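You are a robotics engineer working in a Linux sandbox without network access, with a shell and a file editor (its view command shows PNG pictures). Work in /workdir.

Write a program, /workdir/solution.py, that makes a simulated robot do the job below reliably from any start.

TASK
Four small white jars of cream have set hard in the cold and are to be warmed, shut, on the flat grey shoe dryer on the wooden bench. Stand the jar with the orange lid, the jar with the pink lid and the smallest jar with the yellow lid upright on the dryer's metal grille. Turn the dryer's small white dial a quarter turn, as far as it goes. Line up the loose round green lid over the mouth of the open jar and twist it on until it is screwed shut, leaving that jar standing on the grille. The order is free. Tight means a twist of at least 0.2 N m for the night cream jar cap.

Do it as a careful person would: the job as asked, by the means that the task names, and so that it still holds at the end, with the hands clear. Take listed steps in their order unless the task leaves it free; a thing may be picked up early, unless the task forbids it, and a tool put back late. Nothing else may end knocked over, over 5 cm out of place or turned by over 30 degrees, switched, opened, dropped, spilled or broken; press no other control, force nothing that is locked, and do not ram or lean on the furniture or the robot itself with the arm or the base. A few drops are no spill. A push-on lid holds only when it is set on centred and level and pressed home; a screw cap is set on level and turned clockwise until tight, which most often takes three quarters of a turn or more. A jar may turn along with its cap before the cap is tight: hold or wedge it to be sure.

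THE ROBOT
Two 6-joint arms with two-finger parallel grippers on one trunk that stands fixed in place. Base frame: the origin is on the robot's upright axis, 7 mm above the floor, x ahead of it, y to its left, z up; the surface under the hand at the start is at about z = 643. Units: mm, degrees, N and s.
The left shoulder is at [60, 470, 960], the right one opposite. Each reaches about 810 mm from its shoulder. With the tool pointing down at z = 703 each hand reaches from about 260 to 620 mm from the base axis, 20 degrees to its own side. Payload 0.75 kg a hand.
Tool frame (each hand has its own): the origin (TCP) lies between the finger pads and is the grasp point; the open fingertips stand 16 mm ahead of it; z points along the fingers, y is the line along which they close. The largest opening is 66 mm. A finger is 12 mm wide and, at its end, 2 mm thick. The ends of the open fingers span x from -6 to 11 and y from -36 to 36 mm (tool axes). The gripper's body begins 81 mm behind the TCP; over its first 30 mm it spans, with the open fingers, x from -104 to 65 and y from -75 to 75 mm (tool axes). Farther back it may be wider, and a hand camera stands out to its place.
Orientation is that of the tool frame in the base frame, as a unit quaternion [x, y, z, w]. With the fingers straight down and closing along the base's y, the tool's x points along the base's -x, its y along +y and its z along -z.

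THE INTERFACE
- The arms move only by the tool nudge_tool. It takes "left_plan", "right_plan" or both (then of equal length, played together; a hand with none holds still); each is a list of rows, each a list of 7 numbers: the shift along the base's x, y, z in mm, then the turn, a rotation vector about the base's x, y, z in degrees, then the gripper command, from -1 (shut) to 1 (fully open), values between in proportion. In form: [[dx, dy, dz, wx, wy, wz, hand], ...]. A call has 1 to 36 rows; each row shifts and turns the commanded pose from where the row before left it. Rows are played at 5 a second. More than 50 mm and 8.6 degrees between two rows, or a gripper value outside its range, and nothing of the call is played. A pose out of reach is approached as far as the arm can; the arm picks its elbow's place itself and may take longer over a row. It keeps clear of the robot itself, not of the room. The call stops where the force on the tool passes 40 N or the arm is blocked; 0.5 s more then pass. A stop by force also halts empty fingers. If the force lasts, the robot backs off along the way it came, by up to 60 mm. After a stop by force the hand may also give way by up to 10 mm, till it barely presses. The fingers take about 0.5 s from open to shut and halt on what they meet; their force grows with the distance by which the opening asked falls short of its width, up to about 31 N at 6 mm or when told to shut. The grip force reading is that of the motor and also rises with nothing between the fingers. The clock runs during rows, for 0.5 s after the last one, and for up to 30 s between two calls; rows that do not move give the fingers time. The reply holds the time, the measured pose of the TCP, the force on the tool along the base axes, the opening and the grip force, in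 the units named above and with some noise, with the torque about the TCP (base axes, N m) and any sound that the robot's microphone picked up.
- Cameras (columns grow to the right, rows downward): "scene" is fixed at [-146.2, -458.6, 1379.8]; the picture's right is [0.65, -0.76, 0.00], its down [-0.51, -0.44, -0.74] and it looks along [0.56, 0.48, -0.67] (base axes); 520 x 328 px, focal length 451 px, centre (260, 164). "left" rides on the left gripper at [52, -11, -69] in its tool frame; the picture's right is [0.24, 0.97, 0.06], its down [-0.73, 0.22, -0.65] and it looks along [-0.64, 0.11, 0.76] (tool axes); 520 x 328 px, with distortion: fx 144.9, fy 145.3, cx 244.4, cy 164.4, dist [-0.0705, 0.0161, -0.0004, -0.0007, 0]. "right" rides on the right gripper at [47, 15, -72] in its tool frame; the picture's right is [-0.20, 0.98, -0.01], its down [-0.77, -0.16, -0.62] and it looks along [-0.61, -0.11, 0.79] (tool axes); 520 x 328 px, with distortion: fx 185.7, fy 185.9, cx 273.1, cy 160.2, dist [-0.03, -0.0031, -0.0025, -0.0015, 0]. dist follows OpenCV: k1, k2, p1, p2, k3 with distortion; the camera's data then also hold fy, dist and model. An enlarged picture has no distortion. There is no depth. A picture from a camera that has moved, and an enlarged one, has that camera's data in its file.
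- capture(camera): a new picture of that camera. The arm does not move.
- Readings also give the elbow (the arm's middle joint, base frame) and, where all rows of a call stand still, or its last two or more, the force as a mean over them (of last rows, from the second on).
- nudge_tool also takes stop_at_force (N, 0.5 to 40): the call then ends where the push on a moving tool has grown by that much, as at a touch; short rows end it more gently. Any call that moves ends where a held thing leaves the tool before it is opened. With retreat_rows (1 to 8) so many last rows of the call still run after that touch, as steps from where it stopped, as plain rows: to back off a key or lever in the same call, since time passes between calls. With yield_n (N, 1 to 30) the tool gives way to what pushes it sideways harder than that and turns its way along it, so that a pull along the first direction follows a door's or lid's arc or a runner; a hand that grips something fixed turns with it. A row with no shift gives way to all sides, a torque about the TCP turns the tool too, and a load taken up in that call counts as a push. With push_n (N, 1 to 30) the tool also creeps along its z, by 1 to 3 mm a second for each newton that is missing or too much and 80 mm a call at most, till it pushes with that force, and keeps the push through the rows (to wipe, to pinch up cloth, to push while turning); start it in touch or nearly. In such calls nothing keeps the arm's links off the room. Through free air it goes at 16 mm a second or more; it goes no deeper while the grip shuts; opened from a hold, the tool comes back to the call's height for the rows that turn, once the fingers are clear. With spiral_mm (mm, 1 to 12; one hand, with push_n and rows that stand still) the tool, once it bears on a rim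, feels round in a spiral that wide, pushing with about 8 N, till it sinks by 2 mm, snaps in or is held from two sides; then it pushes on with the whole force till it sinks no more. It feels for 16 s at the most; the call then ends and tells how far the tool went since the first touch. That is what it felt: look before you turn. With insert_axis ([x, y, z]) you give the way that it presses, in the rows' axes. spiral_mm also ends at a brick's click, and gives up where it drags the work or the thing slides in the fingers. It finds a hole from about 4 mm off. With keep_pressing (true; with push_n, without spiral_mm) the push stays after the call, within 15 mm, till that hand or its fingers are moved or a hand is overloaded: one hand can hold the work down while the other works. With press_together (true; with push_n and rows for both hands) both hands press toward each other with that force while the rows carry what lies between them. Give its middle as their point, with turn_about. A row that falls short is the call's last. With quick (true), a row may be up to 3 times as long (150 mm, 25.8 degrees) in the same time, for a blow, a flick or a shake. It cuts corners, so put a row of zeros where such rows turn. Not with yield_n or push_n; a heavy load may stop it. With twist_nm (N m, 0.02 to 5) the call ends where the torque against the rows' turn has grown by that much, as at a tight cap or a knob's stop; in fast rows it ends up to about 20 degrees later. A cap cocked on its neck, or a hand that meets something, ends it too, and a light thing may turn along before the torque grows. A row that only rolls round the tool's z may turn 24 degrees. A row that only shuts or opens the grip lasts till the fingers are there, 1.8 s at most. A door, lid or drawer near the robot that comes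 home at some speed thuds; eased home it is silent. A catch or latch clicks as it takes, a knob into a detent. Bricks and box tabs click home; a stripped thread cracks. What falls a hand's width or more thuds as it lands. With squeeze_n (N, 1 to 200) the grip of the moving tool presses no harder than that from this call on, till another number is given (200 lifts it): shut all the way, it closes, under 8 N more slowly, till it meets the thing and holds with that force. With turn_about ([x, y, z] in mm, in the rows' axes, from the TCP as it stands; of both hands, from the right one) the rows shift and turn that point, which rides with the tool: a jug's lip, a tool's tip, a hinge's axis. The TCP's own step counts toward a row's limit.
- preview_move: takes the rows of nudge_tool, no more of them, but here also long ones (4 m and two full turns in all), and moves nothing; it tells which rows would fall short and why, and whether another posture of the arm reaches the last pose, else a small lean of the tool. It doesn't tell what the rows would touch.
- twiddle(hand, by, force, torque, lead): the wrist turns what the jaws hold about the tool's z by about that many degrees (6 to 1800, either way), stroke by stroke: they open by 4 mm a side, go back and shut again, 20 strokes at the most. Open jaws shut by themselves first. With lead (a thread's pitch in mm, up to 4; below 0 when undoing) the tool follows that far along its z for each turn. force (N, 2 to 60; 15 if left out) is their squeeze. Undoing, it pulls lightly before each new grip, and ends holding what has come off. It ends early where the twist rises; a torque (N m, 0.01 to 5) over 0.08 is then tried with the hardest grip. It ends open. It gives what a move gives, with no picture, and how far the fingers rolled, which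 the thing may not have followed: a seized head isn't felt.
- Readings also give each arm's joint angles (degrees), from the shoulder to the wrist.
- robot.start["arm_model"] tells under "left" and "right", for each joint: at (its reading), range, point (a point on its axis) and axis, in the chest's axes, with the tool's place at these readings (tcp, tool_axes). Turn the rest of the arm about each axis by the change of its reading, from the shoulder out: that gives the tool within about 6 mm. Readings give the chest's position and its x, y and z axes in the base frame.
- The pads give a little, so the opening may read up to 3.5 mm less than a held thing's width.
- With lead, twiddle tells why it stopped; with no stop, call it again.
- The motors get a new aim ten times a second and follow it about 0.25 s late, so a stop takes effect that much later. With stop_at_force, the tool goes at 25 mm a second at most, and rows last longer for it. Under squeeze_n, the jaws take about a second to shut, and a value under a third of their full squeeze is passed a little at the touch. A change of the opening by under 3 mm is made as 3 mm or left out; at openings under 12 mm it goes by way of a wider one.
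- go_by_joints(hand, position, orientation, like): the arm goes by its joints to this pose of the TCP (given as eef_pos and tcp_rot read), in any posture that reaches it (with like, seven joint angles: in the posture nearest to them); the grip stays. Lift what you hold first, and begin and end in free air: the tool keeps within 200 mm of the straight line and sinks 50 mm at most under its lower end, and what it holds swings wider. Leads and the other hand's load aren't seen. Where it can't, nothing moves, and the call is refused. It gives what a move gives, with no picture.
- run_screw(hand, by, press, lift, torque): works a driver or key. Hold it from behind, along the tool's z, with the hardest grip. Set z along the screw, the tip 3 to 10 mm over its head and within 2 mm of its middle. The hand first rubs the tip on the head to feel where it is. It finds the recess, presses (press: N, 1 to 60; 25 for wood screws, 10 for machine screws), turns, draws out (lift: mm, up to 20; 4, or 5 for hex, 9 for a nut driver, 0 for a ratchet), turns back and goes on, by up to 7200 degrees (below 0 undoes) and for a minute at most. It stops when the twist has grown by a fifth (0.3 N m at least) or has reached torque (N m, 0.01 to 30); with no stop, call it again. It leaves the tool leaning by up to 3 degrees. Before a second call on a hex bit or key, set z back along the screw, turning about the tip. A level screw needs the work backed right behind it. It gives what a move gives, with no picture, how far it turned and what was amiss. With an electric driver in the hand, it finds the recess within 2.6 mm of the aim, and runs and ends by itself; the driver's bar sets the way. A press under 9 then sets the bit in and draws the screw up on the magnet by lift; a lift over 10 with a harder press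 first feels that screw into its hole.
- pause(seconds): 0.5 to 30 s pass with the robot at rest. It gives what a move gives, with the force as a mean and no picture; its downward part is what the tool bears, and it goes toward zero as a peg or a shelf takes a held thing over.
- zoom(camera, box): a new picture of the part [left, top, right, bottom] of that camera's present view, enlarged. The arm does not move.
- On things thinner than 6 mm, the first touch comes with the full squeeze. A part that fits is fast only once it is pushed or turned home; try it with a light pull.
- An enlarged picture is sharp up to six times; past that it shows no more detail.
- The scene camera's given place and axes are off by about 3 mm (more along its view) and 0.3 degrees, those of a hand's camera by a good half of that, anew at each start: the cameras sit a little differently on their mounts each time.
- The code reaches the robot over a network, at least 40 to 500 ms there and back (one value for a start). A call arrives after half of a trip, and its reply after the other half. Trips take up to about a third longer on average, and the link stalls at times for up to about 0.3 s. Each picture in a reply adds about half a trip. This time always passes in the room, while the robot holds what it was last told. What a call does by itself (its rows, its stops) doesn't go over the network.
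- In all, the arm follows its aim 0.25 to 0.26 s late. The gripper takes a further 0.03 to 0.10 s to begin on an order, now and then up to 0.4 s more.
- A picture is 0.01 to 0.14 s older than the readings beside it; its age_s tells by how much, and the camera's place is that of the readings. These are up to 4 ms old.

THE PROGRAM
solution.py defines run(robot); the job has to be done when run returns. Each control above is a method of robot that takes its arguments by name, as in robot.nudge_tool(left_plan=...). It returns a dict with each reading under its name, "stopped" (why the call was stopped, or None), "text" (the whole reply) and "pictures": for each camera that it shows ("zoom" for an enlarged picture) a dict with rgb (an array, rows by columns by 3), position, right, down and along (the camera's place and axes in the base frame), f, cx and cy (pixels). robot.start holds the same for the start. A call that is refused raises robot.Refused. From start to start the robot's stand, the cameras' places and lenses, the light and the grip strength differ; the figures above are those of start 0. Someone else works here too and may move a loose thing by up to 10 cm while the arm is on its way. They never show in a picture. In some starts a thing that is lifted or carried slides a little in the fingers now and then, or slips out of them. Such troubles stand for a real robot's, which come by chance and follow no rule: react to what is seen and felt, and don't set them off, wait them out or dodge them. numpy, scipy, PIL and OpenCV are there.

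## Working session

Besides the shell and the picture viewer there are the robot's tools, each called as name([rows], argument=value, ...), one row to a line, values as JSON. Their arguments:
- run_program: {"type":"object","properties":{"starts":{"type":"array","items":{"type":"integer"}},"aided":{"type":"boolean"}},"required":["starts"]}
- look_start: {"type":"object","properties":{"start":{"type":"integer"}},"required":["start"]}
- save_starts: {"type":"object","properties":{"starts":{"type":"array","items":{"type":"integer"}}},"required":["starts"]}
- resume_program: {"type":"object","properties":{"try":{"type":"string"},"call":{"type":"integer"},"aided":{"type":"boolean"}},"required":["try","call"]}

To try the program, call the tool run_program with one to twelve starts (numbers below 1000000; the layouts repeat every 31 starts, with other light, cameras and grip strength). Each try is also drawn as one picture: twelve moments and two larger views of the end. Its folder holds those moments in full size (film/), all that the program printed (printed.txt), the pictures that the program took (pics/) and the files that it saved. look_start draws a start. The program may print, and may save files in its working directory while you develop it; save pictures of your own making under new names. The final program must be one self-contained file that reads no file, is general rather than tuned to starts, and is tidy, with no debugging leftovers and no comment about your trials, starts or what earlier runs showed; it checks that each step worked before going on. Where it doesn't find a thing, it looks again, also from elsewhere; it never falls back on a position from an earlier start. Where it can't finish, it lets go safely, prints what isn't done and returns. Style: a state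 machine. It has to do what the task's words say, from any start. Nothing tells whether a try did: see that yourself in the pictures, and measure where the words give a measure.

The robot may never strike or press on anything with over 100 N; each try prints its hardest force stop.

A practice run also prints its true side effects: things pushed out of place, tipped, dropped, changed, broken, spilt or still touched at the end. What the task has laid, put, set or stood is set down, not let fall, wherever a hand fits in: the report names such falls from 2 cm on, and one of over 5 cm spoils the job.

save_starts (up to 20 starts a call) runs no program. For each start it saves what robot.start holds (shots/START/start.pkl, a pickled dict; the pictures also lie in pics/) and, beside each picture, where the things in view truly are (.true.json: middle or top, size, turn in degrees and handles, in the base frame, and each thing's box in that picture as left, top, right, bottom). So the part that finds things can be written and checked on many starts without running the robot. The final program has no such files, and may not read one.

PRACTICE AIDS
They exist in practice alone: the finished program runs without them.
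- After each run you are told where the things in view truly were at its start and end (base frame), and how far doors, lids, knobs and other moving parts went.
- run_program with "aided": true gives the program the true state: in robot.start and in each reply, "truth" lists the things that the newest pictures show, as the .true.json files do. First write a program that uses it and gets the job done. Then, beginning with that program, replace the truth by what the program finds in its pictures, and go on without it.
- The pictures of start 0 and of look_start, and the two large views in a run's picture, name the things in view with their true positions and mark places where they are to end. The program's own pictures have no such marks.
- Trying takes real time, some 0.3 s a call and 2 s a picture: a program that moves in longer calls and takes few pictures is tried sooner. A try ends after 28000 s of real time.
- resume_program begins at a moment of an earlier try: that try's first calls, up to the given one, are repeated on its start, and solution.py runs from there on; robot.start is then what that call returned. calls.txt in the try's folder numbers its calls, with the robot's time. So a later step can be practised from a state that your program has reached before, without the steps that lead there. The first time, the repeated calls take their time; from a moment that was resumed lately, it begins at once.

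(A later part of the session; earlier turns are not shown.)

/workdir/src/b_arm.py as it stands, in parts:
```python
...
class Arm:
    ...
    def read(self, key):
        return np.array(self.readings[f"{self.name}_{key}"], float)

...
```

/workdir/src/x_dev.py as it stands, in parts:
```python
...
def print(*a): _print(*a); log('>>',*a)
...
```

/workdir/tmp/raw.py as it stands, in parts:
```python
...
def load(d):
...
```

```bash
cd /workdir; for s in 184 186; do echo "#### $s"; grep -v -E "correct|agree|hook miss|stroke|load " runs/059_start$s/log.txt | cut -c1-200 | grep -v -E "measure green|measure open" | head -75; done
```

```text
#### 184
== SURVEY call 0 t 0 cpu 0
  noted orange[-165.   78.]e506 yellow[-207.  183.]e529 pink[-186.  -81.]e22 green[ 90. -78.]e17 open[-81. -75.]e21
== FREE_LID call 9 t 7.9 cpu 1
== BRING_NEAR call 9 t 7.9 cpu 1
  plan right [ 28. -52. 110.] lean 0 q [42. 31. 97.  0. 52. -0.] gap 67.0
== TAKE_LID call 15 t 13.8 cpu 2
  plan right [ 88. -75.  26.] lean 0 q [ 37.  36. 110.  -0.  34.   1.] gap 10.0
  shut 55.5 grip 23.0
== SET_LID call 29 t 26.8 cpu 3
  plan right [-29.  -8.  88.] lean 0 q [ 43.  46.  74.  -0.  60. -98.] gap 65.0
== SCREW call 53 t 51.9 cpu 4
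  turned jar [-86. -95.] cap [-87. -95.  52.] t1 rel 126
== TIGHTEN call 64 t 71.0 cpu 4
  plan right [-87. -71.  76.] lean 0 q [ 53.  47.  73.  -1.  60. -39.] gap 60.0
== TIGHTEN call 89 t 111.8 cpu 5
  plan right [-86. -74.  74.] lean 0 q [ 53.  47.  74.  -0.  59. -39.] gap 58.0
== TIGHTEN call 117 t 150.2 cpu 5
  plan right [-86. -76.  74.] lean 0 q [ 53.  47.  75.  -0.  59. -39.] gap 58.0
>> the lid takes a twist of 0.30 N m
== CHECK_JAR call 125 t 156.9 cpu 5
== CHECK_JAR call 125 t 156.9 cpu 5
== TAKE_JAR call 125 t 156.9 cpu 5
  plan left [-167.   77.   11.] lean 43 q [  36.   66.   59.   57.   37. -104.] gap 7.0
  plan left [-120.  -58.   94.] lean 16 q [57. 50. 65. -0. 49. -0.] gap 18.0
   weak spot 0.11
   lying spot 0.21 [-459.  250.  -23.]
  noted greenJ[-87. -79.]e21 yellow[-174.  198.]e504 pink[-186.  -81.]e22
   lying spot 0.29 [-501.   49.  -23.]
  noted greenJ[-87. -79.]e21 orange[-147. -120.]e452 yellow[-174.  198.]e504 pink[-186.  -81.]e22
  measure orange FAILED true at [ 303.  -115.     4.2] 
  plan right [-150. -121.   37.] lean 0 q [ 61.  57.  63.  -0.  61. -39.] gap 18.0
   weak spot 0.30
   fit_lid failed orange
   fit_lid failed orange
   lying spot 0.00 [-504.   40.  -23.]
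  noted greenJ[-87. -79.]e21 orange[-174. -132.]e477 yellow[-174.  198.]e504 pink[-186.  -81.]e22
   lying spot 0.52 [ -0.  43. -23.]
  noted greenJ[-87. -79.]e21 orange[300. -99.]e16 yellow[288.   9.]e16 pink[-186.  -81.]e22
  measure orange FAILED true at [ 303.  -115.     4.2] 
  plan right [300. -96. -14.] lean 10 q [  4.  38. 123.   3.  29.   7.] gap 18.0
  measure orange [300.9 -97.6   4.9] err [-2.1 17.4  0.7]
  measure orange [301.1 -97.5   5. ] err [-1.9 17.5  0.8]
  shut 47.1 grip 22.6
== STAND_JAR call 179 t 220.9 cpu 16
  plan right [ 57. -23.  46.] lean 10 q [37. 46. 85. -0. 60.  1.] gap 30.0
  measure orange [ 57.6 -25.5  55. ] err [-0.4 19.5  0.8]
== CHECK_JAR call 191 t 236.0 cpu 17
== TAKE_JAR call 191 t 236.0 cpu 17
  plan right [285.  10. -24.] lean 0 q [  6.  45. 106.   0.  29. -59.] gap 10.0
  measure yellow [287.4  11.3 -15.7] err [ 0.4 18.3  2. ]
  measure yellow [287.8  11.4 -16.1] err [ 0.8 18.4  1.6]
  shut 34.8 grip 22.8
== STAND_JAR call 205 t 252.0 cpu 18
  plan right [58. 76. 33.] lean 0 q [30. 55. 67. -1. 58.  1.] gap 16.0
  measure yellow [60.3 73.9 33.1] err [ 0.3 18.9  0.8]
== CHECK_JAR call 217 t 267.3 cpu 19
== TAKE_JAR call 217 t 267.3 cpu 19
  plan left [-182.  -81.  -13.] lean 32 q [  45.   54.   90.   60.   30. -102.] gap 19.0
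  measure pink [-190.7  -81.     3. ] err [-1.7 22.   0.7]
  measure pink [-189.9  -80.8    2.8] err [-0.9 22.2  0.5]
  shut 53.4 grip 23.5
== STAND_JAR call 237 t 290.1 cpu 20
  plan left [-96.  36.  47.] lean 32 q [ 48.  65.  50.  10.  38. -20.] gap 20.0
  measure pink [-98.9  33.9  51.9] err [-0.9 19.9 -0.3]
== TURN_DIAL call 249 t 305.7 cpu 21
  plan right [ 182. -110.   63.] lean 0 q [ 27.  22. 129.  -0.  29. -59.] gap 7.0
  dial [ 0.9 19.1 -0.2] true 0.0
  shut 27.0 grip 13.6
  dial [ 0.6 19.4 -0.7] true 89.9
>> the dial stands at 89 degrees
== INSPECT call 271 t 342.9 cpu 21
  noted greenJ[-87. -79.]e21 orange[ 58. -26.]e19 yellow[60. 74.]e18 pink[-99.  34.]e19
  inspect orange 0.90
  inspect pink 0.88
  inspect greenJ 0.97
#### 186
== SURVEY call 0 t 0 cpu 1
  noted orange[-162.   54.]e498 yellow[-183.  -54.]e492 pink[-195. -114.]e3 green[ 90. -99.]e3 open[-81. -96.]e1
== FREE_LID call 10 t 9.0 cpu 1
== BRING_NEAR call 10 t 9.0 cpu 1
  plan right [ 27. -52. 110.] lean 0 q [45. 48. 65. -0. 68. -0.] gap 69.0
  plan left [-80. -95.  70.] lean 8 q [54. 50. 69. -0. 53. -0.] gap 53.0
  plan left [-59. -58.  94.] lean 16 q [52. 50. 65. -0. 49. -0.] gap 24.0
  plan left [-76. -92.  38.] lean 20 q [53. 49. 82.  1. 30. -0.] gap 20.0
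  shut 52.8 grip 32.9
  plan left [ -17. -105.   46.] lean 20 q [57. 56. 65.  1. 40. -0.] gap 28.0
  MOVED night cream jar [-22. -99.  62.] to [ -5. -95.  27.] tilt 0 call 61
== TAKE_LID call 68 t 72.9 cpu 5
  plan right [ 87. -97.  26.] lean 0 q [ 42.  45.  89.   5.  45. -11.] gap 10.0
  shut 54.8 grip 32.9
== SET_LID call 83 t 87.9 cpu 6
  plan right [ 57. -40.  88.] lean 0 q [  40.   48.   69.    5.   63. -100.] gap 63.0
== SCREW call 104 t 110.1 cpu 7
  turned jar [-14. -97.] cap [-14. -97.  53.] t2 rel 121
== TIGHTEN call 115 t 128.7 cpu 7
  plan right [ -9. -93.  77.] lean 0 q [ 50.  50.  66.   4.  63. -41.] gap 61.0
== TIGHTEN call 143 t 172.8 cpu 8
  plan right [-13. -97.  74.] lean 0 q [ 50.  50.  67.   4.  63. -41.] gap 58.0
== TIGHTEN call 168 t 209.1 cpu 8
  plan right [-15. -98.  74.] lean 0 q [ 50.  51.  66.   4.  63. -41.] gap 58.0
>> the lid takes a twist of 0.34 N m
== CHECK_JAR call 175 t 215.2 cpu 9
== TAKE_JAR call 175 t 215.2 cpu 9
  plan right [-17. -97.  41.] lean 16 q [50. 46. 84.  4. 33. -1.] gap 23.0
  shut 52.4 grip 33.0
== STAND_JAR call 191 t 231.7 cpu 10
  plan right [-83. -85.  51.] lean 16 q [54. 54. 65.  5. 44. -1.] gap 33.0
== CHECK_JAR call 201 t 242.1 cpu 11
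== TAKE_JAR call 201 t 242.1 cpu 11
  plan left [-161.   54.   -3.] lean 24 q [ 30.  63.  62.  30.  45. -76.] gap 2.0
   weak spot 0.10
   lying spot 0.10 [-487.2  313.5  -23. ]
  noted greenJ[-81. -86.]e1 yellow[-183.  -54.]e492 pink[-195. -114.]e3
   lying spot 0.18 [-472.2  -43.5  -23. ]
  noted greenJ[-81. -86.]e1 orange[-129.    6.]e453 yellow[-183.  -54.]e492 pink[-195. -114.]e3
  measure orange FAILED true at [ 298.2 -136.5    4.2] 
  plan left [-125.    8.   38.] lean 20 q [ 40.  52.  74.   9.  35. -17.] gap 20.0
   weak spot 0.02
   lying spot 0.03 [160.8  79.5 -23. ]
  noted greenJ[-81. -86.]e1 yellow[-180.  186.]e529 pink[-195. -114.]e3
   lying spot 0.20 [-478.2  -40.5  -23. ]
  noted greenJ[-81. -86.]e1 orange[-162.  -72.]e464 yellow[-180.  177.]e526 pink[-195. -114.]e3
  measure orange FAILED true at [ 298.2 -136.5    4.2] 
  plan left [-161.  -70.   11.] lean 28 q [ 35.  53.  82.  40.  49. -64.] gap 8.0
   weak spot 0.17
   lying spot 0.00 [-520.2  -52.5  -23. ]
  noted greenJ[-81. -86.]e1 yellow[-180.  177.]e526 pink[-195. -114.]e3
   lying spot 0.18 [-472.2  -43.5  -23. ]
  noted greenJ[-81. -86.]e1 orange[-123. -117.]e424 yellow[-180.  177.]e526 pink[-195. -114.]e3
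  measure orange FAILED true at [ 298.2 -136.5    4.2] 
  plan left [-120. -114.   38.] lean 20 q [54. 42. 96. -9. 23. 20.] gap 20.0
   weak spot 0.05
   lying spot 0.29 [-235.2  -37.5  -23. ]
  noted greenJ[-81. -86.]e1 yellow[-180.  177.]e526 pink[-195. -114.]e3 orangeL[  63. -174.]e239
   lying spot 0.21 [-475.2  -49.5  -23. ]
  noted greenJ[-81. -86.]e1 yellow[-180.  177.]e526 pink[-195. -114.]e3 orangeL[  63. -174.]e239
  measure orange FAILED true at [ 298.2 -136.5    4.2] 
>> TAKE_JAR: the jar with the orange lid is not to be seen
== RECOVER call 233 t 285.0 cpu 30
== CHECK_JAR call 235 t 290.7 cpu 30
== TAKE_LYING_JAR call 235 t 290.7 cpu 30
  plan right [  63. -181.   24.] lean 8 q [ 54.  38. 106.  -8.  31.  63.] gap 17.0
   lying spot 0.06 [-270.3  -48.5  -23. ]
>> TAKE_LYING_JAR: the jar with the orange lid does not lie where it seemed to
== RECOVER call 244 t 300.2 cpu 31
== CHECK_JAR call 246 t 304.0 cpu 31
== TAKE_JAR call 246 t 304.0 cpu 31
  plan left [-180.  175.   -8.] lean 41 q [ 25.  70.  55.  37.  20. -80.] gap 11.0
   fit_lid failed yellow
   fit_lid failed yellow
   lying spot 0.03 [-457.2  325.5  -23. ]
```

```bash
cd /workdir; ls runs/059_start184/pics | head -14 | tr '\n' ' '; ls runs/059_start186/pics | head -14| tr '\n' ' '; python3 - <<'E'
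from PIL import Image
import glob
W=Image.new('RGB',(1560,800))
for i,s in enumerate((184,186)):
    fs=sorted(glob.glob(f'runs/059_start{s}/pics/*_scene.png'))[:1]+sorted(glob.glob(f'runs/059_start{s}/pics/*_zoom.png'))[:2]
    for j,f in enumerate(fs):
        im=Image.open(f); print(f,im.size); im.thumbnail((520,400)); W.paste(im,(520*j,400*i))
W.save('tmp/g.png')
E
grep -v -E "correct|agree|hook miss|stroke|load " runs/059_start186/log.txt | cut -c1-200 | grep -v -E "measure green|measure open" | sed -n 76,130p
```

```text
000_left.json 000_left.png 000_right.json 000_right.png 000_scene.json 000_scene.png 001_scene.json 001_scene.png 009_zoom.json 009_zoom.png 010_zoom.json 010_zoom.png 016_zoom.json 016_zoom.png 000_left.json 000_left.png 000_right.json 000_right.png 000_scene.json 000_scene.png 001_scene.json 001_scene.png 010_zoom.json 010_zoom.png 011_zoom.json 011_zoom.png 018_zoom.json 018_zoom.png runs/059_start184/pics/000_scene.png (520, 328)
runs/059_start184/pics/009_zoom.png (520, 328)
runs/059_start184/pics/010_zoom.png (520, 328)
runs/059_start186/pics/000_scene.png (520, 328)
runs/059_start186/pics/010_zoom.png (520, 328)
runs/059_start186/pics/011_zoom.png (520, 328)
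   lying spot 0.17 [-512.6  189.    -7. ]
  noted greenJ[-81. -86.]e1 yellow[-207.  165.]e547 pink[-195. -114.]e3
   lying spot 0.20 [-478.2  -40.5  -23. ]
   lying spot 0.16 [-500.6  207.    -7. ]
  noted greenJ[-81. -86.]e1 orange[-165.   60.]e503 yellow[-144.  -87.]e460 pink[-195. -114.]e3
  measure yellow FAILED true at [308.6 -18.  -17.8] 
  plan left [-140.  -87.   27.] lean 20 q [ 44.  45.  93.  26.  28. -55.] gap 9.0
   weak spot 0.06
   lying spot 0.00 [-520.2  -52.5  -23. ]
   lying spot 0.04 [-458.6  159.    -7. ]
  noted greenJ[-81. -86.]e1 orange[-165.   60.]e503 yellow[-174.  213.]e535 pink[-195. -114.]e3
   lying spot 0.20 [-478.2  -37.5  -23. ]
   lying spot 0.12 [-479.6  198.    -7. ]
  noted greenJ[-81. -86.]e1 orange[-165.   60.]e503 yellow[-183.  -54.]e492 pink[-195. -114.]e3
  measure yellow FAILED true at [308.6 -18.  -17.8] 
  plan left [-183.  -52.  -14.] lean 22 q [ 38.  49.  97.  39.  18. -37.] gap 0.0
   weak spot 0.16
   fit_lid failed yellow
   fit_lid failed yellow
   lying spot 0.10 [-466.2  247.5  -23. ]
   lying spot 0.11 [-530.6  153.    -7. ]
  noted greenJ[-81. -86.]e1 orange[-165.   60.]e503 pink[-195. -114.]e3
   lying spot 0.22 [-481.2  235.5  -23. ]
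   lying spot 0.23 [-446.6  168.    43. ]
  noted greenJ[-81. -86.]e1 orange[-165.   60.]e503 yellow[-210.  174.]e552 pink[-195. -114.]e3
  measure yellow FAILED true at [308.6 -18.  -17.8] 
  plan left [-210.  173.  -14.] lean 36 q [26. 67. 60.  1. 17.  0.] gap 18.0
   fit_lid failed yellow
   fit_lid failed yellow
   lying spot 0.20 [-520.2  307.5  -23. ]
   lying spot 0.26 [-491.6  213.    -7. ]
  noted greenJ[-81. -86.]e1 orange[-165.   60.]e503 pink[-195. -114.]e3 yellowL[-183.  195.]e535
   lying spot 0.22 [-481.2  -37.5  -23. ]
   lying spot 0.22 [-497.6  210.    -7. ]
  noted greenJ[-81. -86.]e1 orange[-165.   60.]e503 yellow[-144.    9.]e456 pink[-195. -114.]e3
  measure yellow FAILED true at [308.6 -18.  -17.8] 
  plan left [-143.   13.   27.] lean 20 q [ 44.  54.  74. -17.  38.  46.] gap 9.0
   weak spot 0.20
   fit_lid failed yellow
   lying spot 0.00 [-520.2  -52.5  -23. ]
   lying spot 0.25 [-500.6  240.    -7. ]
  noted greenJ[-81. -86.]e1 orange[-165.   60.]e503 yellow[-192.  201.]e546 pink[-195. -114.]e3
   lying spot 0.00 [-520.2  -52.5  -23. ]
   lying spot 0.00 [-530.6 -171.    -7. ]
  noted greenJ[-81. -86.]e1 orange[-165.   60.]e503 yellow[-192.  201.]e546 pink[-195. -114.]e3
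  measure yellow FAILED true at [308.6 -18.  -17.8] 
>> TAKE_JAR: the jar with the yellow lid is not where it seemed to be
== RECOVER call 295 t 372.0 cpu 67
== CHECK_JAR call 297 t 380.3 cpu 67
== TAKE_JAR call 297 t 380.3 cpu 67
   lying spot 0.23 [-481.2  235.5  -23. ]
   lying spot 0.21 [-497.6  210.    -7. ]
  noted greenJ[-81. -86.]e1 orange[-165.   60.]e503 yellow[-183.  -27.]e491 pink[-195. -114.]e3
  plan left [-179.  -27.  -22.] lean 24 q [ 33.  55.  86.  41.  33. -90.] gap 9.0
   weak spot 0.11
```

View /workdir/tmp/g.png

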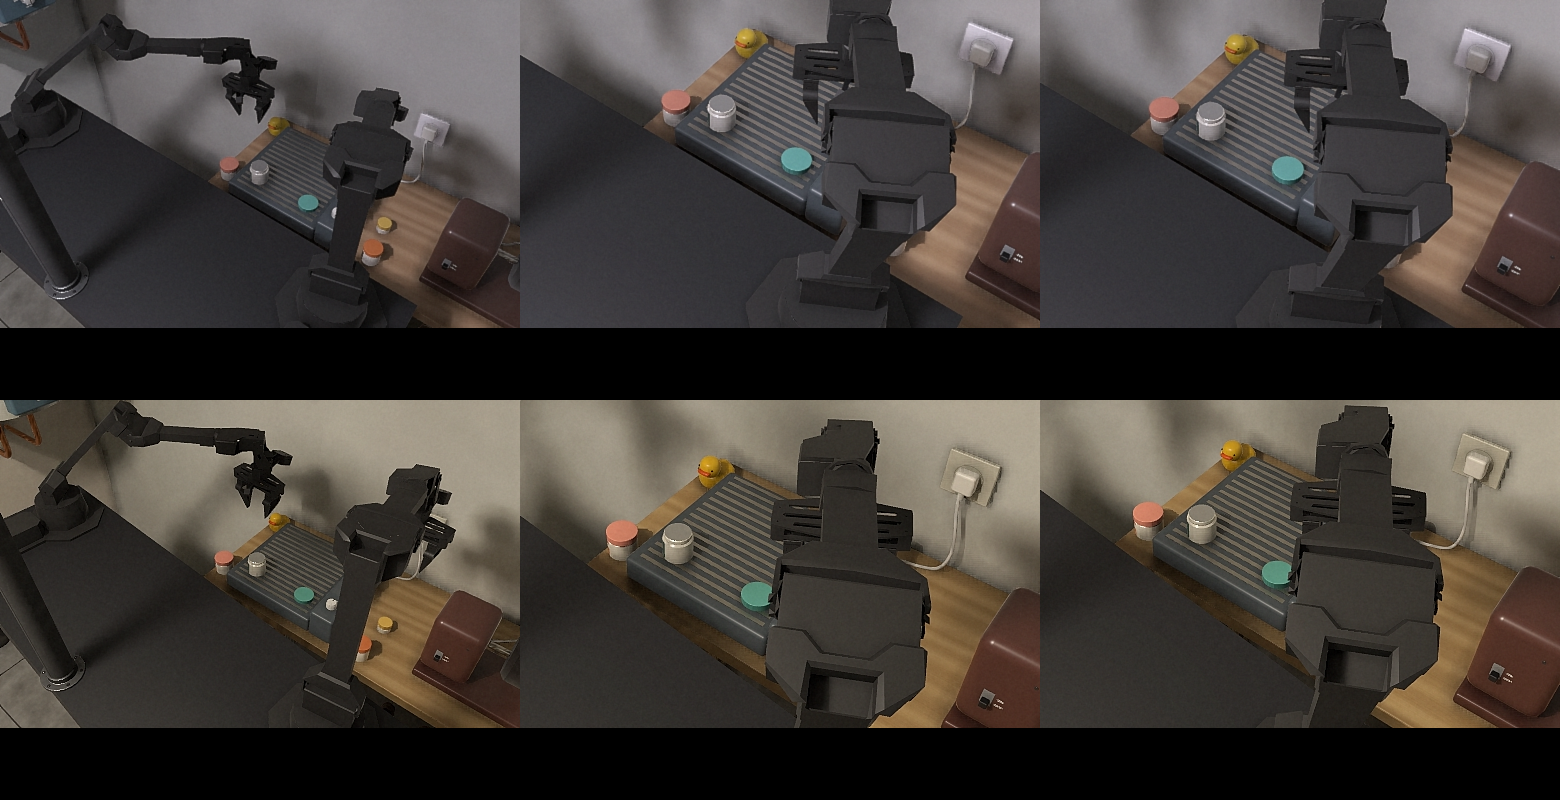

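```bash
cd /workdir; cat tmp/ld.py; cat tmp/mk.sh; sed -n 1,75p src/a_vision.py; ls shots | tr '\n' ' '
```

```text
import sys,json,cv2,pickle,glob,numpy as np
sys.path.insert(0,'/workdir/src'); sys.path.insert(0,'/workdir/tmp')
from a_vision import *
from lay import truth
from grid import grid
np.set_printoptions(precision=1,suppress=True,linewidth=170)
def pic(path):
    j=json.load(open(path+'.json')); j['rgb']=cv2.imread(path+'.png')[...,::-1].copy(); return View(j)
def dryer(T):
    g=T['shoe dryer grille']; return Pose(g['top'],rot([0,0,g['yaw']]))
spot=place_scores
#!/bin/bash
cd /workdir; cat src/a_vision.py src/b_arm.py src/c_job.py > solution.py
[ "$1" != final ] && cat src/x_dev.py $1 >> solution.py
python3 -m py_compile solution.py
"""Warm four jars of cream on a shoe dryer.

The program screws the green lid on the open jar, stands the other three jars on the grille and
turns the dial. The slats of the grille tell both hands where they truly are; the things are found
by their colours and outlines. Lengths are in mm and angles in degrees. The dryer's frame has its
origin on the middle of the grille, u (x) along the slats toward the console and v (y) to the back.
"""
import copy
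import itertools
import math
from collections import Counter, namedtuple
from enum import Enum, auto

import cv2
import numpy as np
from scipy.optimize import least_squares
from scipy.spatial.transform import Rotation

UP = np.array([0.0, 0.0, 1.0])
DOWN = np.diag([-1.0, 1.0, -1.0])

# The dryer and what surrounds it, in the dryer's frame.
GRILLE_HEIGHT = 700.0
SLAT_PITCH = 20.0
SLAT_V = np.arange(15) * SLAT_PITCH - 136.5
SLAT_HALF_WIDTH = 4.5
SLAT_HALF_LENGTH = 130.0
BENCH = -50.0
BENCH_SPANS = (-222.0, 460.0), (-189.0, 225.0)
DIAL_TOP = np.array([185.0, -110.0, 58.0])
FIXTURES = [
    ((-150, -160, BENCH), (220, 160, 0)),  # housing
    ((150, -160, BENCH), (220, 160, 40)),  # console
    ((-900, -900, -900), (900, 900, BENCH)),  # bench
    ((425, -900, BENCH), (900, 900, 160)),  # the bench's far end, where other things stand
    ((215, 185, BENCH), (330, 900, 200)),  # plug and cord
    ((-900, 240, BENCH), (900, 900, 900)),  # wall
    ((-2000, -600, -900), (-720, 900, 900)),  # the room's side, where the water heater hangs
]

# The things. A colour is a chroma against the grille's grey, with its spread along and across its hue.
Thing = namedtuple("Thing", "name radius height colour spread length", defaults=[0.0])
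PINK = Thing("the jar with the pink lid", 28.95, 52.8, (0.41, 0.34), (0.18, 0.09))
ORANGE = Thing("the jar with the orange lid", 24.95, 54.8, (0.52, 0.85), (0.32, 0.15))
YELLOW = Thing("the jar with the yellow lid", 18.95, 32.8, (0.18, 0.78), (0.25, 0.09))
LID = Thing("the green lid", 27.95, 12.5, (-0.49, -0.21), (0.2, 0.12))
OPEN_JAR = Thing("the open jar", 27.0, 54.0, (0.04, 0.06), (0.25, 0.15))
SHUT_JAR = LID._replace(name="the jar with the green lid", height=58.3)
DIAL = OPEN_JAR._replace(name="the dial", radius=14.0, height=15.8)
BENCH_JARS = ORANGE, YELLOW, PINK
THINGS = *BENCH_JARS, LID, OPEN_JAR, SHUT_JAR
# A jar on its side has a length, and the middle of its lid counts as its top.
LYING = {jar: jar._replace(height=jar.radius, length=jar.height) for jar in (SHUT_JAR, *BENCH_JARS)}
MOUTH = 23.15, 1.4  # radius of the foil in the open jar's top, and its depth

# The robot: its platform in the base frame, its hand in the tool's frame, and its soft joints.
PLATFORM = (-300, -605, 775), (185, 605, 840)
FULL_OPENING = 66.0
FINGERTIP = np.array([3.4, 0.0, 16.0])
FINGER_EDGES = (-2, -21, -28, -20), (9, 23, 29, 20), (33, 38, 40, 40), (35.5, 55, 61, 61)
HAND_BOXES = [
    ((-20, -76, -99), (24, 76, -79)),  # rail
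    ((24, -24, -93), (62, 24, -71)),  # camera
    ((-114, -23, -140), (-38, 23, -97)),  # bracket
    ((-42, -42, -200), (42, 42, -120)),  # wrist
]
JOINT_PLAY = np.array([0.06, 0.92, 0.22, 0.04, 0.06, 0.08])
JOINT_ERROR = np.array([0.7, 0.5, 0.4, 2.0, 1.3, 2.0])
JOINT_GIVE = np.array([0.0, 0.22, 0.25, 0.0, 0.0, 0.0])


# ------------------------------------------------------------------------------ geometry


def unit(v):
0 1 10 11 12 13 14 15 16 17 18 19 2 20 21 22 23 24 25 26 27 28 29 3 30 31 32 33 34 35 36 37 38 39 4 5 500 501 502 503 504 505 506 507 508 509 510 511 512 513 514 515 516 517 518 519 6 7 8 9 90520 90521 90522 90523 90524 90525 90526 90527 90528 90529 90530 90531 90532 90533 90534 90535 90536 90537 90538 90539 
```

```bash
cd /workdir; sed -n 75,420p src/a_vision.py
```

```text
def unit(v):
    return v / np.linalg.norm(v)


def rot(vector):
    """Rotation matrix of a rotation vector in degrees."""
    return Rotation.from_rotvec(np.asarray(vector, float), degrees=True).as_matrix()


def rotvec(matrix):
    return Rotation.from_matrix(matrix).as_rotvec(degrees=True)


def wrap(degrees):
    return (degrees + 180.0) % 360.0 - 180.0


def heading(v):
    return math.degrees(math.atan2(v[1], v[0]))


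def swing(a, b):
    """The rotation vector that takes direction a to direction b."""
    axis = np.cross(a, b)
    size = np.linalg.norm(axis)
    return axis / max(size, 1e-9) * math.degrees(math.atan2(size, a @ b))


def circle(axis, count):
    """Unit vectors evenly spaced round an axis."""
    first = unit(np.cross(axis, [1.0, 0.3, 0.1]))
    angles = np.arange(count) * 2 * np.pi / count
    return np.outer(np.cos(angles), first) + np.outer(np.sin(angles), np.cross(axis, first))


def soften(misses, scale):
    """Residuals for a least-squares fit in which misses beyond scale count ever less."""
    return np.sign(misses) * scale * np.sqrt(np.log1p((misses / scale) ** 2))


def cube(middle, half):
    return middle + half * np.stack(np.meshgrid(*[[-1.0, 0.0, 1.0]] * 3), -1).reshape(-1, 3)


class Pose:
    """A rigid transform: a place p and axes R."""

    def __init__(self, p, R):
        self.p = np.array(p, float)
        self.R = np.array(R, float)

    def __matmul__(self, other):
        return Pose(self.apply(other.p), self.R @ other.R)

    def inv(self):
        return Pose(-self.R.T @ self.p, self.R.T)

    def apply(self, points):
        return np.asarray(points, float) @ self.R.T + self.p

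    def local(self, points):
        return (np.asarray(points, float) - self.p) @ self.R

    def moved(self, shift=(0, 0, 0), turn=(0, 0, 0), about=None):
        """This pose turned about a point (its own origin by default), then shifted."""
        about = self.p if about is None else np.asarray(about, float)
        Q = rot(turn)
        return Pose(about + Q @ (self.p - about) + shift, Q @ self.R)


def pick(image, px):
    """Values of image at pixel coordinates; NaN outside the picture."""
    flat = np.nan_to_num(px - 0.5, nan=-10.0).clip(-10, 1e4).reshape(-1, 2).astype(np.float32)
    grid = np.pad(flat, ((0, -len(flat) % 256), (0, 0))).reshape(-1, 256, 2)
    out = cv2.remap(image, grid, None, cv2.INTER_LINEAR, borderValue=(np.nan,) * 4)
    return out.reshape(grid.size // 2, -1)[:len(flat)].reshape(px.shape[:-1] + image.shape[2:])


class View:
    """A picture with its lens and the camera's pose as it was read."""

    def __init__(self, picture):
        axes = np.column_stack([picture["right"], picture["down"], picture["along"]])
        self.pose = Pose(picture["position"], Rotation.from_matrix(axes).as_matrix())
        self.rgb = np.asarray(picture["rgb"])
        self.height, self.width = self.rgb.shape[:2]
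        self.f = np.array([picture["f"], picture.get("fy", picture["f"])], float)
        self.centre = np.array([picture["cx"], picture["cy"]], float)
        self.dist = np.array(picture.get("dist", np.zeros(5)), float)
        self.plain = self.rgb.astype(np.float32) / 255.0
        self.log = np.log(self.rgb.astype(np.float32) + 6.0)

    def project(self, points, pose):
        """Pixel coordinates of points for a camera at pose; NaN where out of the lens's field."""
        q = pose.local(points)
        depth = np.where(q[..., 2] > 1.0, q[..., 2], np.nan)
        x, y = q[..., 0] / depth, q[..., 1] / depth
        if self.dist.any():
            k1, k2, p1, p2, k3 = self.dist
            r2 = x * x + y * y
            r2 = np.where(r2 < 4.0, r2, np.nan)
            gain = 1 + r2 * (k1 + r2 * (k2 + r2 * k3))
            x, y = (x * gain + 2 * p1 * x * y + p2 * (r2 + 2 * x * x),
                    y * gain + p1 * (r2 + 2 * y * y) + 2 * p2 * x * y)
        return np.stack([x, y], -1) * self.f + self.centre

    def sample(self, image, points, pose):
        """Values of image at the points' projections; NaN outside the picture."""
        return pick(image, self.project(points, pose))

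    def slat_image(self):
        """High where the surface is brighter and warmer, as the slats are against the housing."""
        warm = cv2.GaussianBlur(self.log[..., 0] - self.log[..., 2], (0, 0), 0.7)
        return self.log.mean(2) + 2.0 * warm


def plane_grid(us, vs, z=0.0):
    u, v = np.meshgrid(us, vs)
    return np.stack([u, v, np.full_like(u, z)], -1)


def stripes(flat, step):
    """The stripes of a flattened picture, with shading and strong edges evened out."""
    seen = np.isfinite(flat).astype(np.float32)
    flat = np.nan_to_num(flat)
    sigma = 0.4 * SLAT_PITCH / step

    def mean(image):
        return cv2.GaussianBlur(image * seen, (0, 0), sigma) / (cv2.GaussianBlur(seen, (0, 0), sigma) + 1e-3)

    band = flat - mean(flat)
    return band / np.sqrt(mean(band * band) + 0.05 ** 2) * seen


def stripe_peak(band, step, max_turn, max_scale):
    """Strength, direction (degrees off the rows' normal) and relative period of the stripes."""
    size = 512
    spectrum = np.abs(np.fft.rfft2(band.T, (size, size)))
    fu = np.fft.fftfreq(size, step)[:, None]
    fv = np.fft.rfftfreq(size, step)[None, :]
    period = 1.0 / (np.hypot(fu, fv) * SLAT_PITCH + 1e-9)
    turn = np.degrees(np.arctan2(-fu, fv))
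    spectrum[(np.abs(turn) > max_turn) | (np.abs(period - 1) > max_scale)] = 0
    i = np.unravel_index(spectrum.argmax(), spectrum.shape)
    return spectrum[i], turn[i], period[i]


def coarse_grille(view, pose, pivot, max_tilt):
    """Camera pose in the dryer's frame to within a few mm, from a guess that is degrees off."""
    image, step = view.slat_image(), 2.5
    span = np.arange(-170.0, 171.0, step)
    grid = plane_grid(span, span)

    def trial(tilt):
        band = stripes(view.sample(image, grid, pose.moved(turn=[*tilt, 0], about=pivot)), step)
        return stripe_peak(band, step, 12.0, 0.15)

    tilt = np.zeros(2)
    for reach, count in ((max_tilt, 7), (max_tilt / 4, 5), (max_tilt / 12, 3)) if max_tilt else ():
        offsets = np.linspace(-reach, reach, count)
        tilts = [tilt + (a, b) for a in offsets for b in offsets]
        tilt = max(tilts, key=lambda t: trial(t)[0])
    _, turn, period = trial(tilt)
    pose = pose.moved(turn=[*tilt, -turn], about=pivot)
    return pose.moved(shift=[0, 0, pose.p[2] * (1 / period - 1)])


def spot_dryer(view):
    """Rough pose of the grille, from the strongest patch of stripes at about its height."""
    step = 4.0
    xs, ys = np.arange(100.0, 1100.0, step), np.arange(-1100.0, 1100.0, step)
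    grid = plane_grid(xs, ys, GRILLE_HEIGHT)
    band = stripes(view.sample(view.slat_image(), grid, view.pose), step)
    best = (0.0,)
    for yaw in np.arange(-180.0, 0.0, 3.0):
        across = rot([0, 0, yaw])[:, 1]
        phase = (grid @ across * 2 * np.pi / SLAT_PITCH).astype(np.float32)
        power = np.hypot(*(cv2.blur(band * wave(phase), (50, 50)) for wave in (np.cos, np.sin)))
        i = np.unravel_index(power.argmax(), power.shape)
        if power[i] > best[0]:
            best = power[i], grid[i], yaw + (0.0 if grid[i] @ across > 0 else 180.0)
    return Pose(best[1], rot([0, 0, best[2]])) if best[0] > 0.1 else None


def place_slats(view, pose, reach):
    """The camera's pose shifted along the grille so that all the stripes fall on slats."""
    step = 2.0
    us, vs = np.arange(-130.0, 131.0, step), np.arange(-146.0, 154.0, step)
    wide = [np.arange(t[0] - reach, t[-1] + reach + 1, step) for t in (us, vs)]
    flat = view.sample(view.slat_image(), plane_grid(*wide), pose)
    band, seen = stripes(flat, step), np.isfinite(flat).astype(np.float32)
    wave = np.tile(np.cos(2 * np.pi * (vs - SLAT_V[0]) / SLAT_PITCH)[:, None], len(us)).astype(np.float32)
    match, cover = (cv2.matchTemplate(a, b, cv2.TM_CCORR) for a, b in ((band, wave), (seen, wave * wave)))
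    score = match - 0.5 * match.max() / cover.max() * cover
    shifts = plane_grid(*[np.arange(-reach, reach + 1, step)] * 2)
    score -= 0.01 * score.max() * np.linalg.norm(shifts, axis=-1) / SLAT_PITCH
    return pose.moved(-shifts[np.unravel_index(score.argmax(), score.shape)])


def best_match(profiles, template, step):
    """Offset from the middle, correlation and contrast of template's best match in each profile."""
    template = template - template.mean()
    template /= np.linalg.norm(template)
    windows = np.lib.stride_tricks.sliding_window_view(profiles, len(template), -1)
    gain = windows @ template
    spread = windows.std(-1) * math.sqrt(len(template))
    match = np.nan_to_num(gain / (spread + 0.01), nan=-1.0)
    i = match.argmax(-1)[..., None].clip(1, match.shape[-1] - 2)
    a, b, c = (np.take_along_axis(match, i + k, -1)[..., 0] for k in (-1, 0, 1))
    is_peak = (b >= a) & (b >= c) & (a > -1) & (c > -1)
    fraction = (0.5 * (a - c) / np.minimum(a - 2 * b + c, -1e-9)).clip(-1, 1)
    offset = (i[..., 0] + fraction - (match.shape[-1] - 1) / 2) * step
    contrast = np.nan_to_num(np.take_along_axis(gain, i, -1)[..., 0]) / math.sqrt(len(template))
    return offset, np.where(is_peak, b, -1.0), contrast


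def slat_marks(view, image, pose, reach, end_reach):
    """Points seen on the slats' middle lines and ends: (points, axis measured, true value)."""
    step = 0.5
    us = np.arange(-115.0, 116.0, 10.0)
    t = np.arange(-13 - reach, 13.01 + reach, step)
    u, v, du, dv = np.meshgrid(us, SLAT_V, np.linspace(-4, 4, 5), t, indexing="ij")
    profiles = view.sample(image, np.stack([u + du, v + dv, 0 * u], -1), pose).mean(2)
    t = np.arange(-13, 13.01, step)
    offset, match, contrast = best_match(profiles, np.clip(SLAT_HALF_WIDTH - np.abs(t), -1, 1), step)
    good = (match > 0.8) & (contrast > 0.03)
    u, v = u[:, :, 0, 0][good], v[:, :, 0, 0][good]
    lines = np.column_stack([u, v + offset[good], 0 * u, np.ones_like(u), v])

    t = np.arange(-10 - end_reach, 10.01 + end_reach, step)
    across = np.array([-11, -9, -2.5, -1, 1, 2.5, 9, 11])
    side, v, dv, du = np.meshgrid([-1.0, 1.0], SLAT_V, across, t, indexing="ij")
    values = view.sample(image, np.stack([side * (SLAT_HALF_LENGTH + du), v + dv, 0 * v], -1), pose)
    profiles = np.einsum("ijkl,k->ijl", values, np.where(np.abs(across) < 5, 0.25, -0.25))
    offset, match, contrast = best_match(profiles, np.clip(-np.arange(-10, 10.01, step), -1, 1), step)
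    outside = (side[:, :, 0] * 0 + t > offset[..., None] + 3) & (t < offset[..., None] + 10)
    rest = np.abs(np.nansum(profiles * outside, -1)) / np.maximum(outside.sum(-1), 1)
    good = (match > 0.8) & (contrast > 0.03) & (rest < 0.7 * contrast)
    good[1] &= pose.p[0] - SLAT_HALF_LENGTH < 0.45 * pose.p[2]  # or else the console hides these ends
    side, v = side[:, :, 0, 0][good], v[:, :, 0, 0][good]
    ends = np.column_stack([side * (SLAT_HALF_LENGTH + offset[good]), v, 0 * v, 0 * v, side * SLAT_HALF_LENGTH])
    return lines, ends


def fit_grille(view, pose, pivot, prior):
    """Refine the camera's pose in the dryer's frame on the slats. Returns pose and marks used."""
    image, guess, x = view.slat_image(), pose, np.zeros(6)
    for reach, end_reach, soft in ((6, 4, 1.0), (5, np.clip(prior[0], 4, 20), 1.0), (3, 4, 0.5), (2, 2, 0.3)):
        lines, ends = slat_marks(view, image, pose, reach, end_reach)
        marks = np.vstack([lines, ends])
        if len(lines) < 25:
            return None
        rays = pose.local(marks[:, :3])
        axis, rows = marks[:, 3].astype(int), np.arange(len(marks))
        weight = np.clip(np.median(np.linalg.norm(rays, axis=1)) / np.linalg.norm(rays, axis=1), 0.3, 2.0)

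        def misses(x):
            camera = guess.moved(x[:3], x[3:], pivot)
            d = rays @ camera.R.T
            hits = camera.p - d * (camera.p[2] / d[:, 2:])
            return (hits[rows, axis] - marks[:, 4]) * weight

        x = least_squares(lambda x: np.r_[misses(x), 0.3 * x / prior], x, loss="cauchy", f_scale=soft).x
        pose = guess.moved(x[:3], x[3:], pivot)
    close = np.abs(misses(x)) < 1.0
    return pose, close[:len(lines)].sum(), close[len(lines):].sum()


def miscount(view, pose):
    """By how many slats the stripes in the picture lie beyond those of the model.

    A slat stands out from the gaps beside it, and looks like the next one toward the middle.
    The right count also puts the dial in its place.
    """
    image = view.slat_image()
    us, vs = np.arange(-120.0, 121.0, 4.0), SLAT_V[0] + SLAT_PITCH * np.arange(-3, len(SLAT_V) + 3)

    def at(outward):
        grids = [plane_grid(us + du, vs + np.sign(vs) * outward) for du in (-1.5, 0, 1.5)]
        return view.sample(image, grids, pose).mean(0)

    usual = np.nanmedian((at(0) - at(-10))[4:-4]).clip(0.03)
    inner, outer = (at(0) - at(-10)) / usual, (at(0) - at(10)) / usual
    alike = 1.5 - np.maximum(np.abs(at(0) - at(-20)), np.abs(at(6) - at(-14))) / usual
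    rows = sum(np.nan_to_num(np.minimum(inner, test).clip(0, 1), nan=0.5).mean(1) for test in (outer, alike))
    dials = [dial_score(view, pose.moved([0.0, -SLAT_PITCH * slats, 0.0])) for slats in range(-3, 4)]
    return int(np.argmax(np.convolve(rows, np.ones(len(SLAT_V)), "valid") + 3.0 * np.array(dials))) - 3


def search_grille(view, pose, pivot, prior, max_tilt, reach):
    """Like fit_grille, from a guess that may be degrees and centimetres off. It may be out by a whole slat."""
    return fit_grille(view, place_slats(view, coarse_grille(view, pose, pivot, max_tilt), reach), pivot, prior)


def fall(differences):
    """How much an image of one channel falls off, or how much one of three channels changes."""
    differences = np.nan_to_num(differences)
    return differences[..., 0] if differences.shape[-1] == 1 else np.sqrt((differences ** 2).mean(-1))


def edge_offsets(image, px, normals, reach, least):
    """How far along each normal image falls most steeply; NaN where it falls by less than least."""
    t = np.arange(-reach - 3.0, reach + 3.01, 0.5)[:, None]
    lines = [(px + normals[:, ::-1] * [side, -side])[:, None] + t * normals[:, None] for side in (-1.0, 0.0, 1.0)]
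    profiles = pick(np.atleast_3d(image), np.array(lines)).mean(0)
    kernel = np.array([1, 2, 3, 4, 4, 3, 0, -3, -4, -4, -3, -2, -1]) / 17.0
    falls = fall(np.lib.stride_tricks.sliding_window_view(profiles, len(kernel), 1) @ kernel)
    i = falls.argmax(1).clip(1, falls.shape[1] - 2)
    a, b, c = (falls[np.arange(len(i)), i + k] for k in (-1, 0, 1))
    offset = (i + (0.5 * (a - c) / np.minimum(a - 2 * b + c, -1e-9)).clip(-1, 1)) * 0.5 - reach
    return np.where((b > least) & (b >= a) & (b >= c), offset, np.nan)


def edge_pixels(view, camera, points, tangents, inner):
    """Pixels of points on an outline, and its normals there, pointing away from the inner points."""
    px = view.project(points, camera)
    normals = (view.project(points + 0.2 * tangents, camera) - px)[:, ::-1] * [1, -1]
    normals /= np.linalg.norm(normals, axis=1, keepdims=True) + 1e-12
    return px, normals * np.sign(((px - view.project(inner, camera)) * normals).sum(1))[:, None]


def fit_shape(view, camera, image, least, shape, shifts, spread):
    """Fit shape(x) -> (points, tangents, inner points) to where image falls off outward by least or more.

    The first three parameters shift the shape. The fit starts from the best of the given shifts and
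    ends on the edges of the plain picture. Returns x and which points of the outline lie on an edge.
    """
    x = np.zeros(len(spread))
    points, tangents, inner = shape(x)
    mm = view.f[0] / max(camera.local(points)[:, 2].mean(), 30.0)
    smooth = np.atleast_3d(cv2.GaussianBlur(image, (0, 0), max(0.6 * mm, 0.5)))
    normals = edge_pixels(view, camera, points, tangents, inner)[1] * max(mm, 1.0)
    px = view.project(points + shifts[:, None], camera)
    falls = fall(pick(smooth, px - normals) - pick(smooth, px + normals))
    x[:3] = shifts[np.tanh(falls / (2 * least)).mean(1).argmax()]
    for reach in (2.5, 1.4, 0.9, 0.4):
        if reach < 1.0:
            image, least = view.plain, 0.02
        px, normals = edge_pixels(view, camera, *shape(x))
        edges = px + normals * edge_offsets(image, px, normals, math.ceil(max(reach * mm, 2.0)), least)[:, None]

        def misses(x):
            return ((edges - view.project(shape(x)[0], camera)) * normals).sum(1) / mm

        def residuals(step):
            return np.r_[2.0 * soften(np.nan_to_num(misses(x + step)), max(reach / 5, 0.5 / mm)), (x + step) / spread]
```

```bash
cd /workdir; cat > tmp/p1.py <<'E'
import sys,glob,pickle,re,os,numpy as np
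os.chdir('/tmp'); src=''.join(open(f'/workdir/src/{n}.py').read() for n in('a_vision','b_arm','c_job')); exec(src); os.chdir('/workdir')
np.set_printoptions(precision=2,suppress=True,linewidth=200)
from PIL import Image,ImageDraw
seen={}
for d in sorted(glob.glob('runs/05[0-9]_start*')):
    if not os.path.exists(d+'/data.pkl'): continue
    s=int(d.split('start')[1])
    try: D=[x for x in pickle.load(open(d+'/data.pkl','rb')) if x['tag']=='note']
    except Exception: continue
    if not D: continue
    seen[s%31]=(s,D[0])
W=Image.new('RGB',(6*260,6*164))
for k,(s,x) in sorted(seen.items()):
    im=Image.fromarray(x['pic']['rgb']).resize((260,164)); ImageDraw.Draw(im).text((2,2),f'{k} {s}',fill=(255,255,0)); W.paste(im,(260*(k%6),164*(k//6)))
W.save('tmp/g.png')
E
python3 tmp/p1.py
```

```text
(no output)
```

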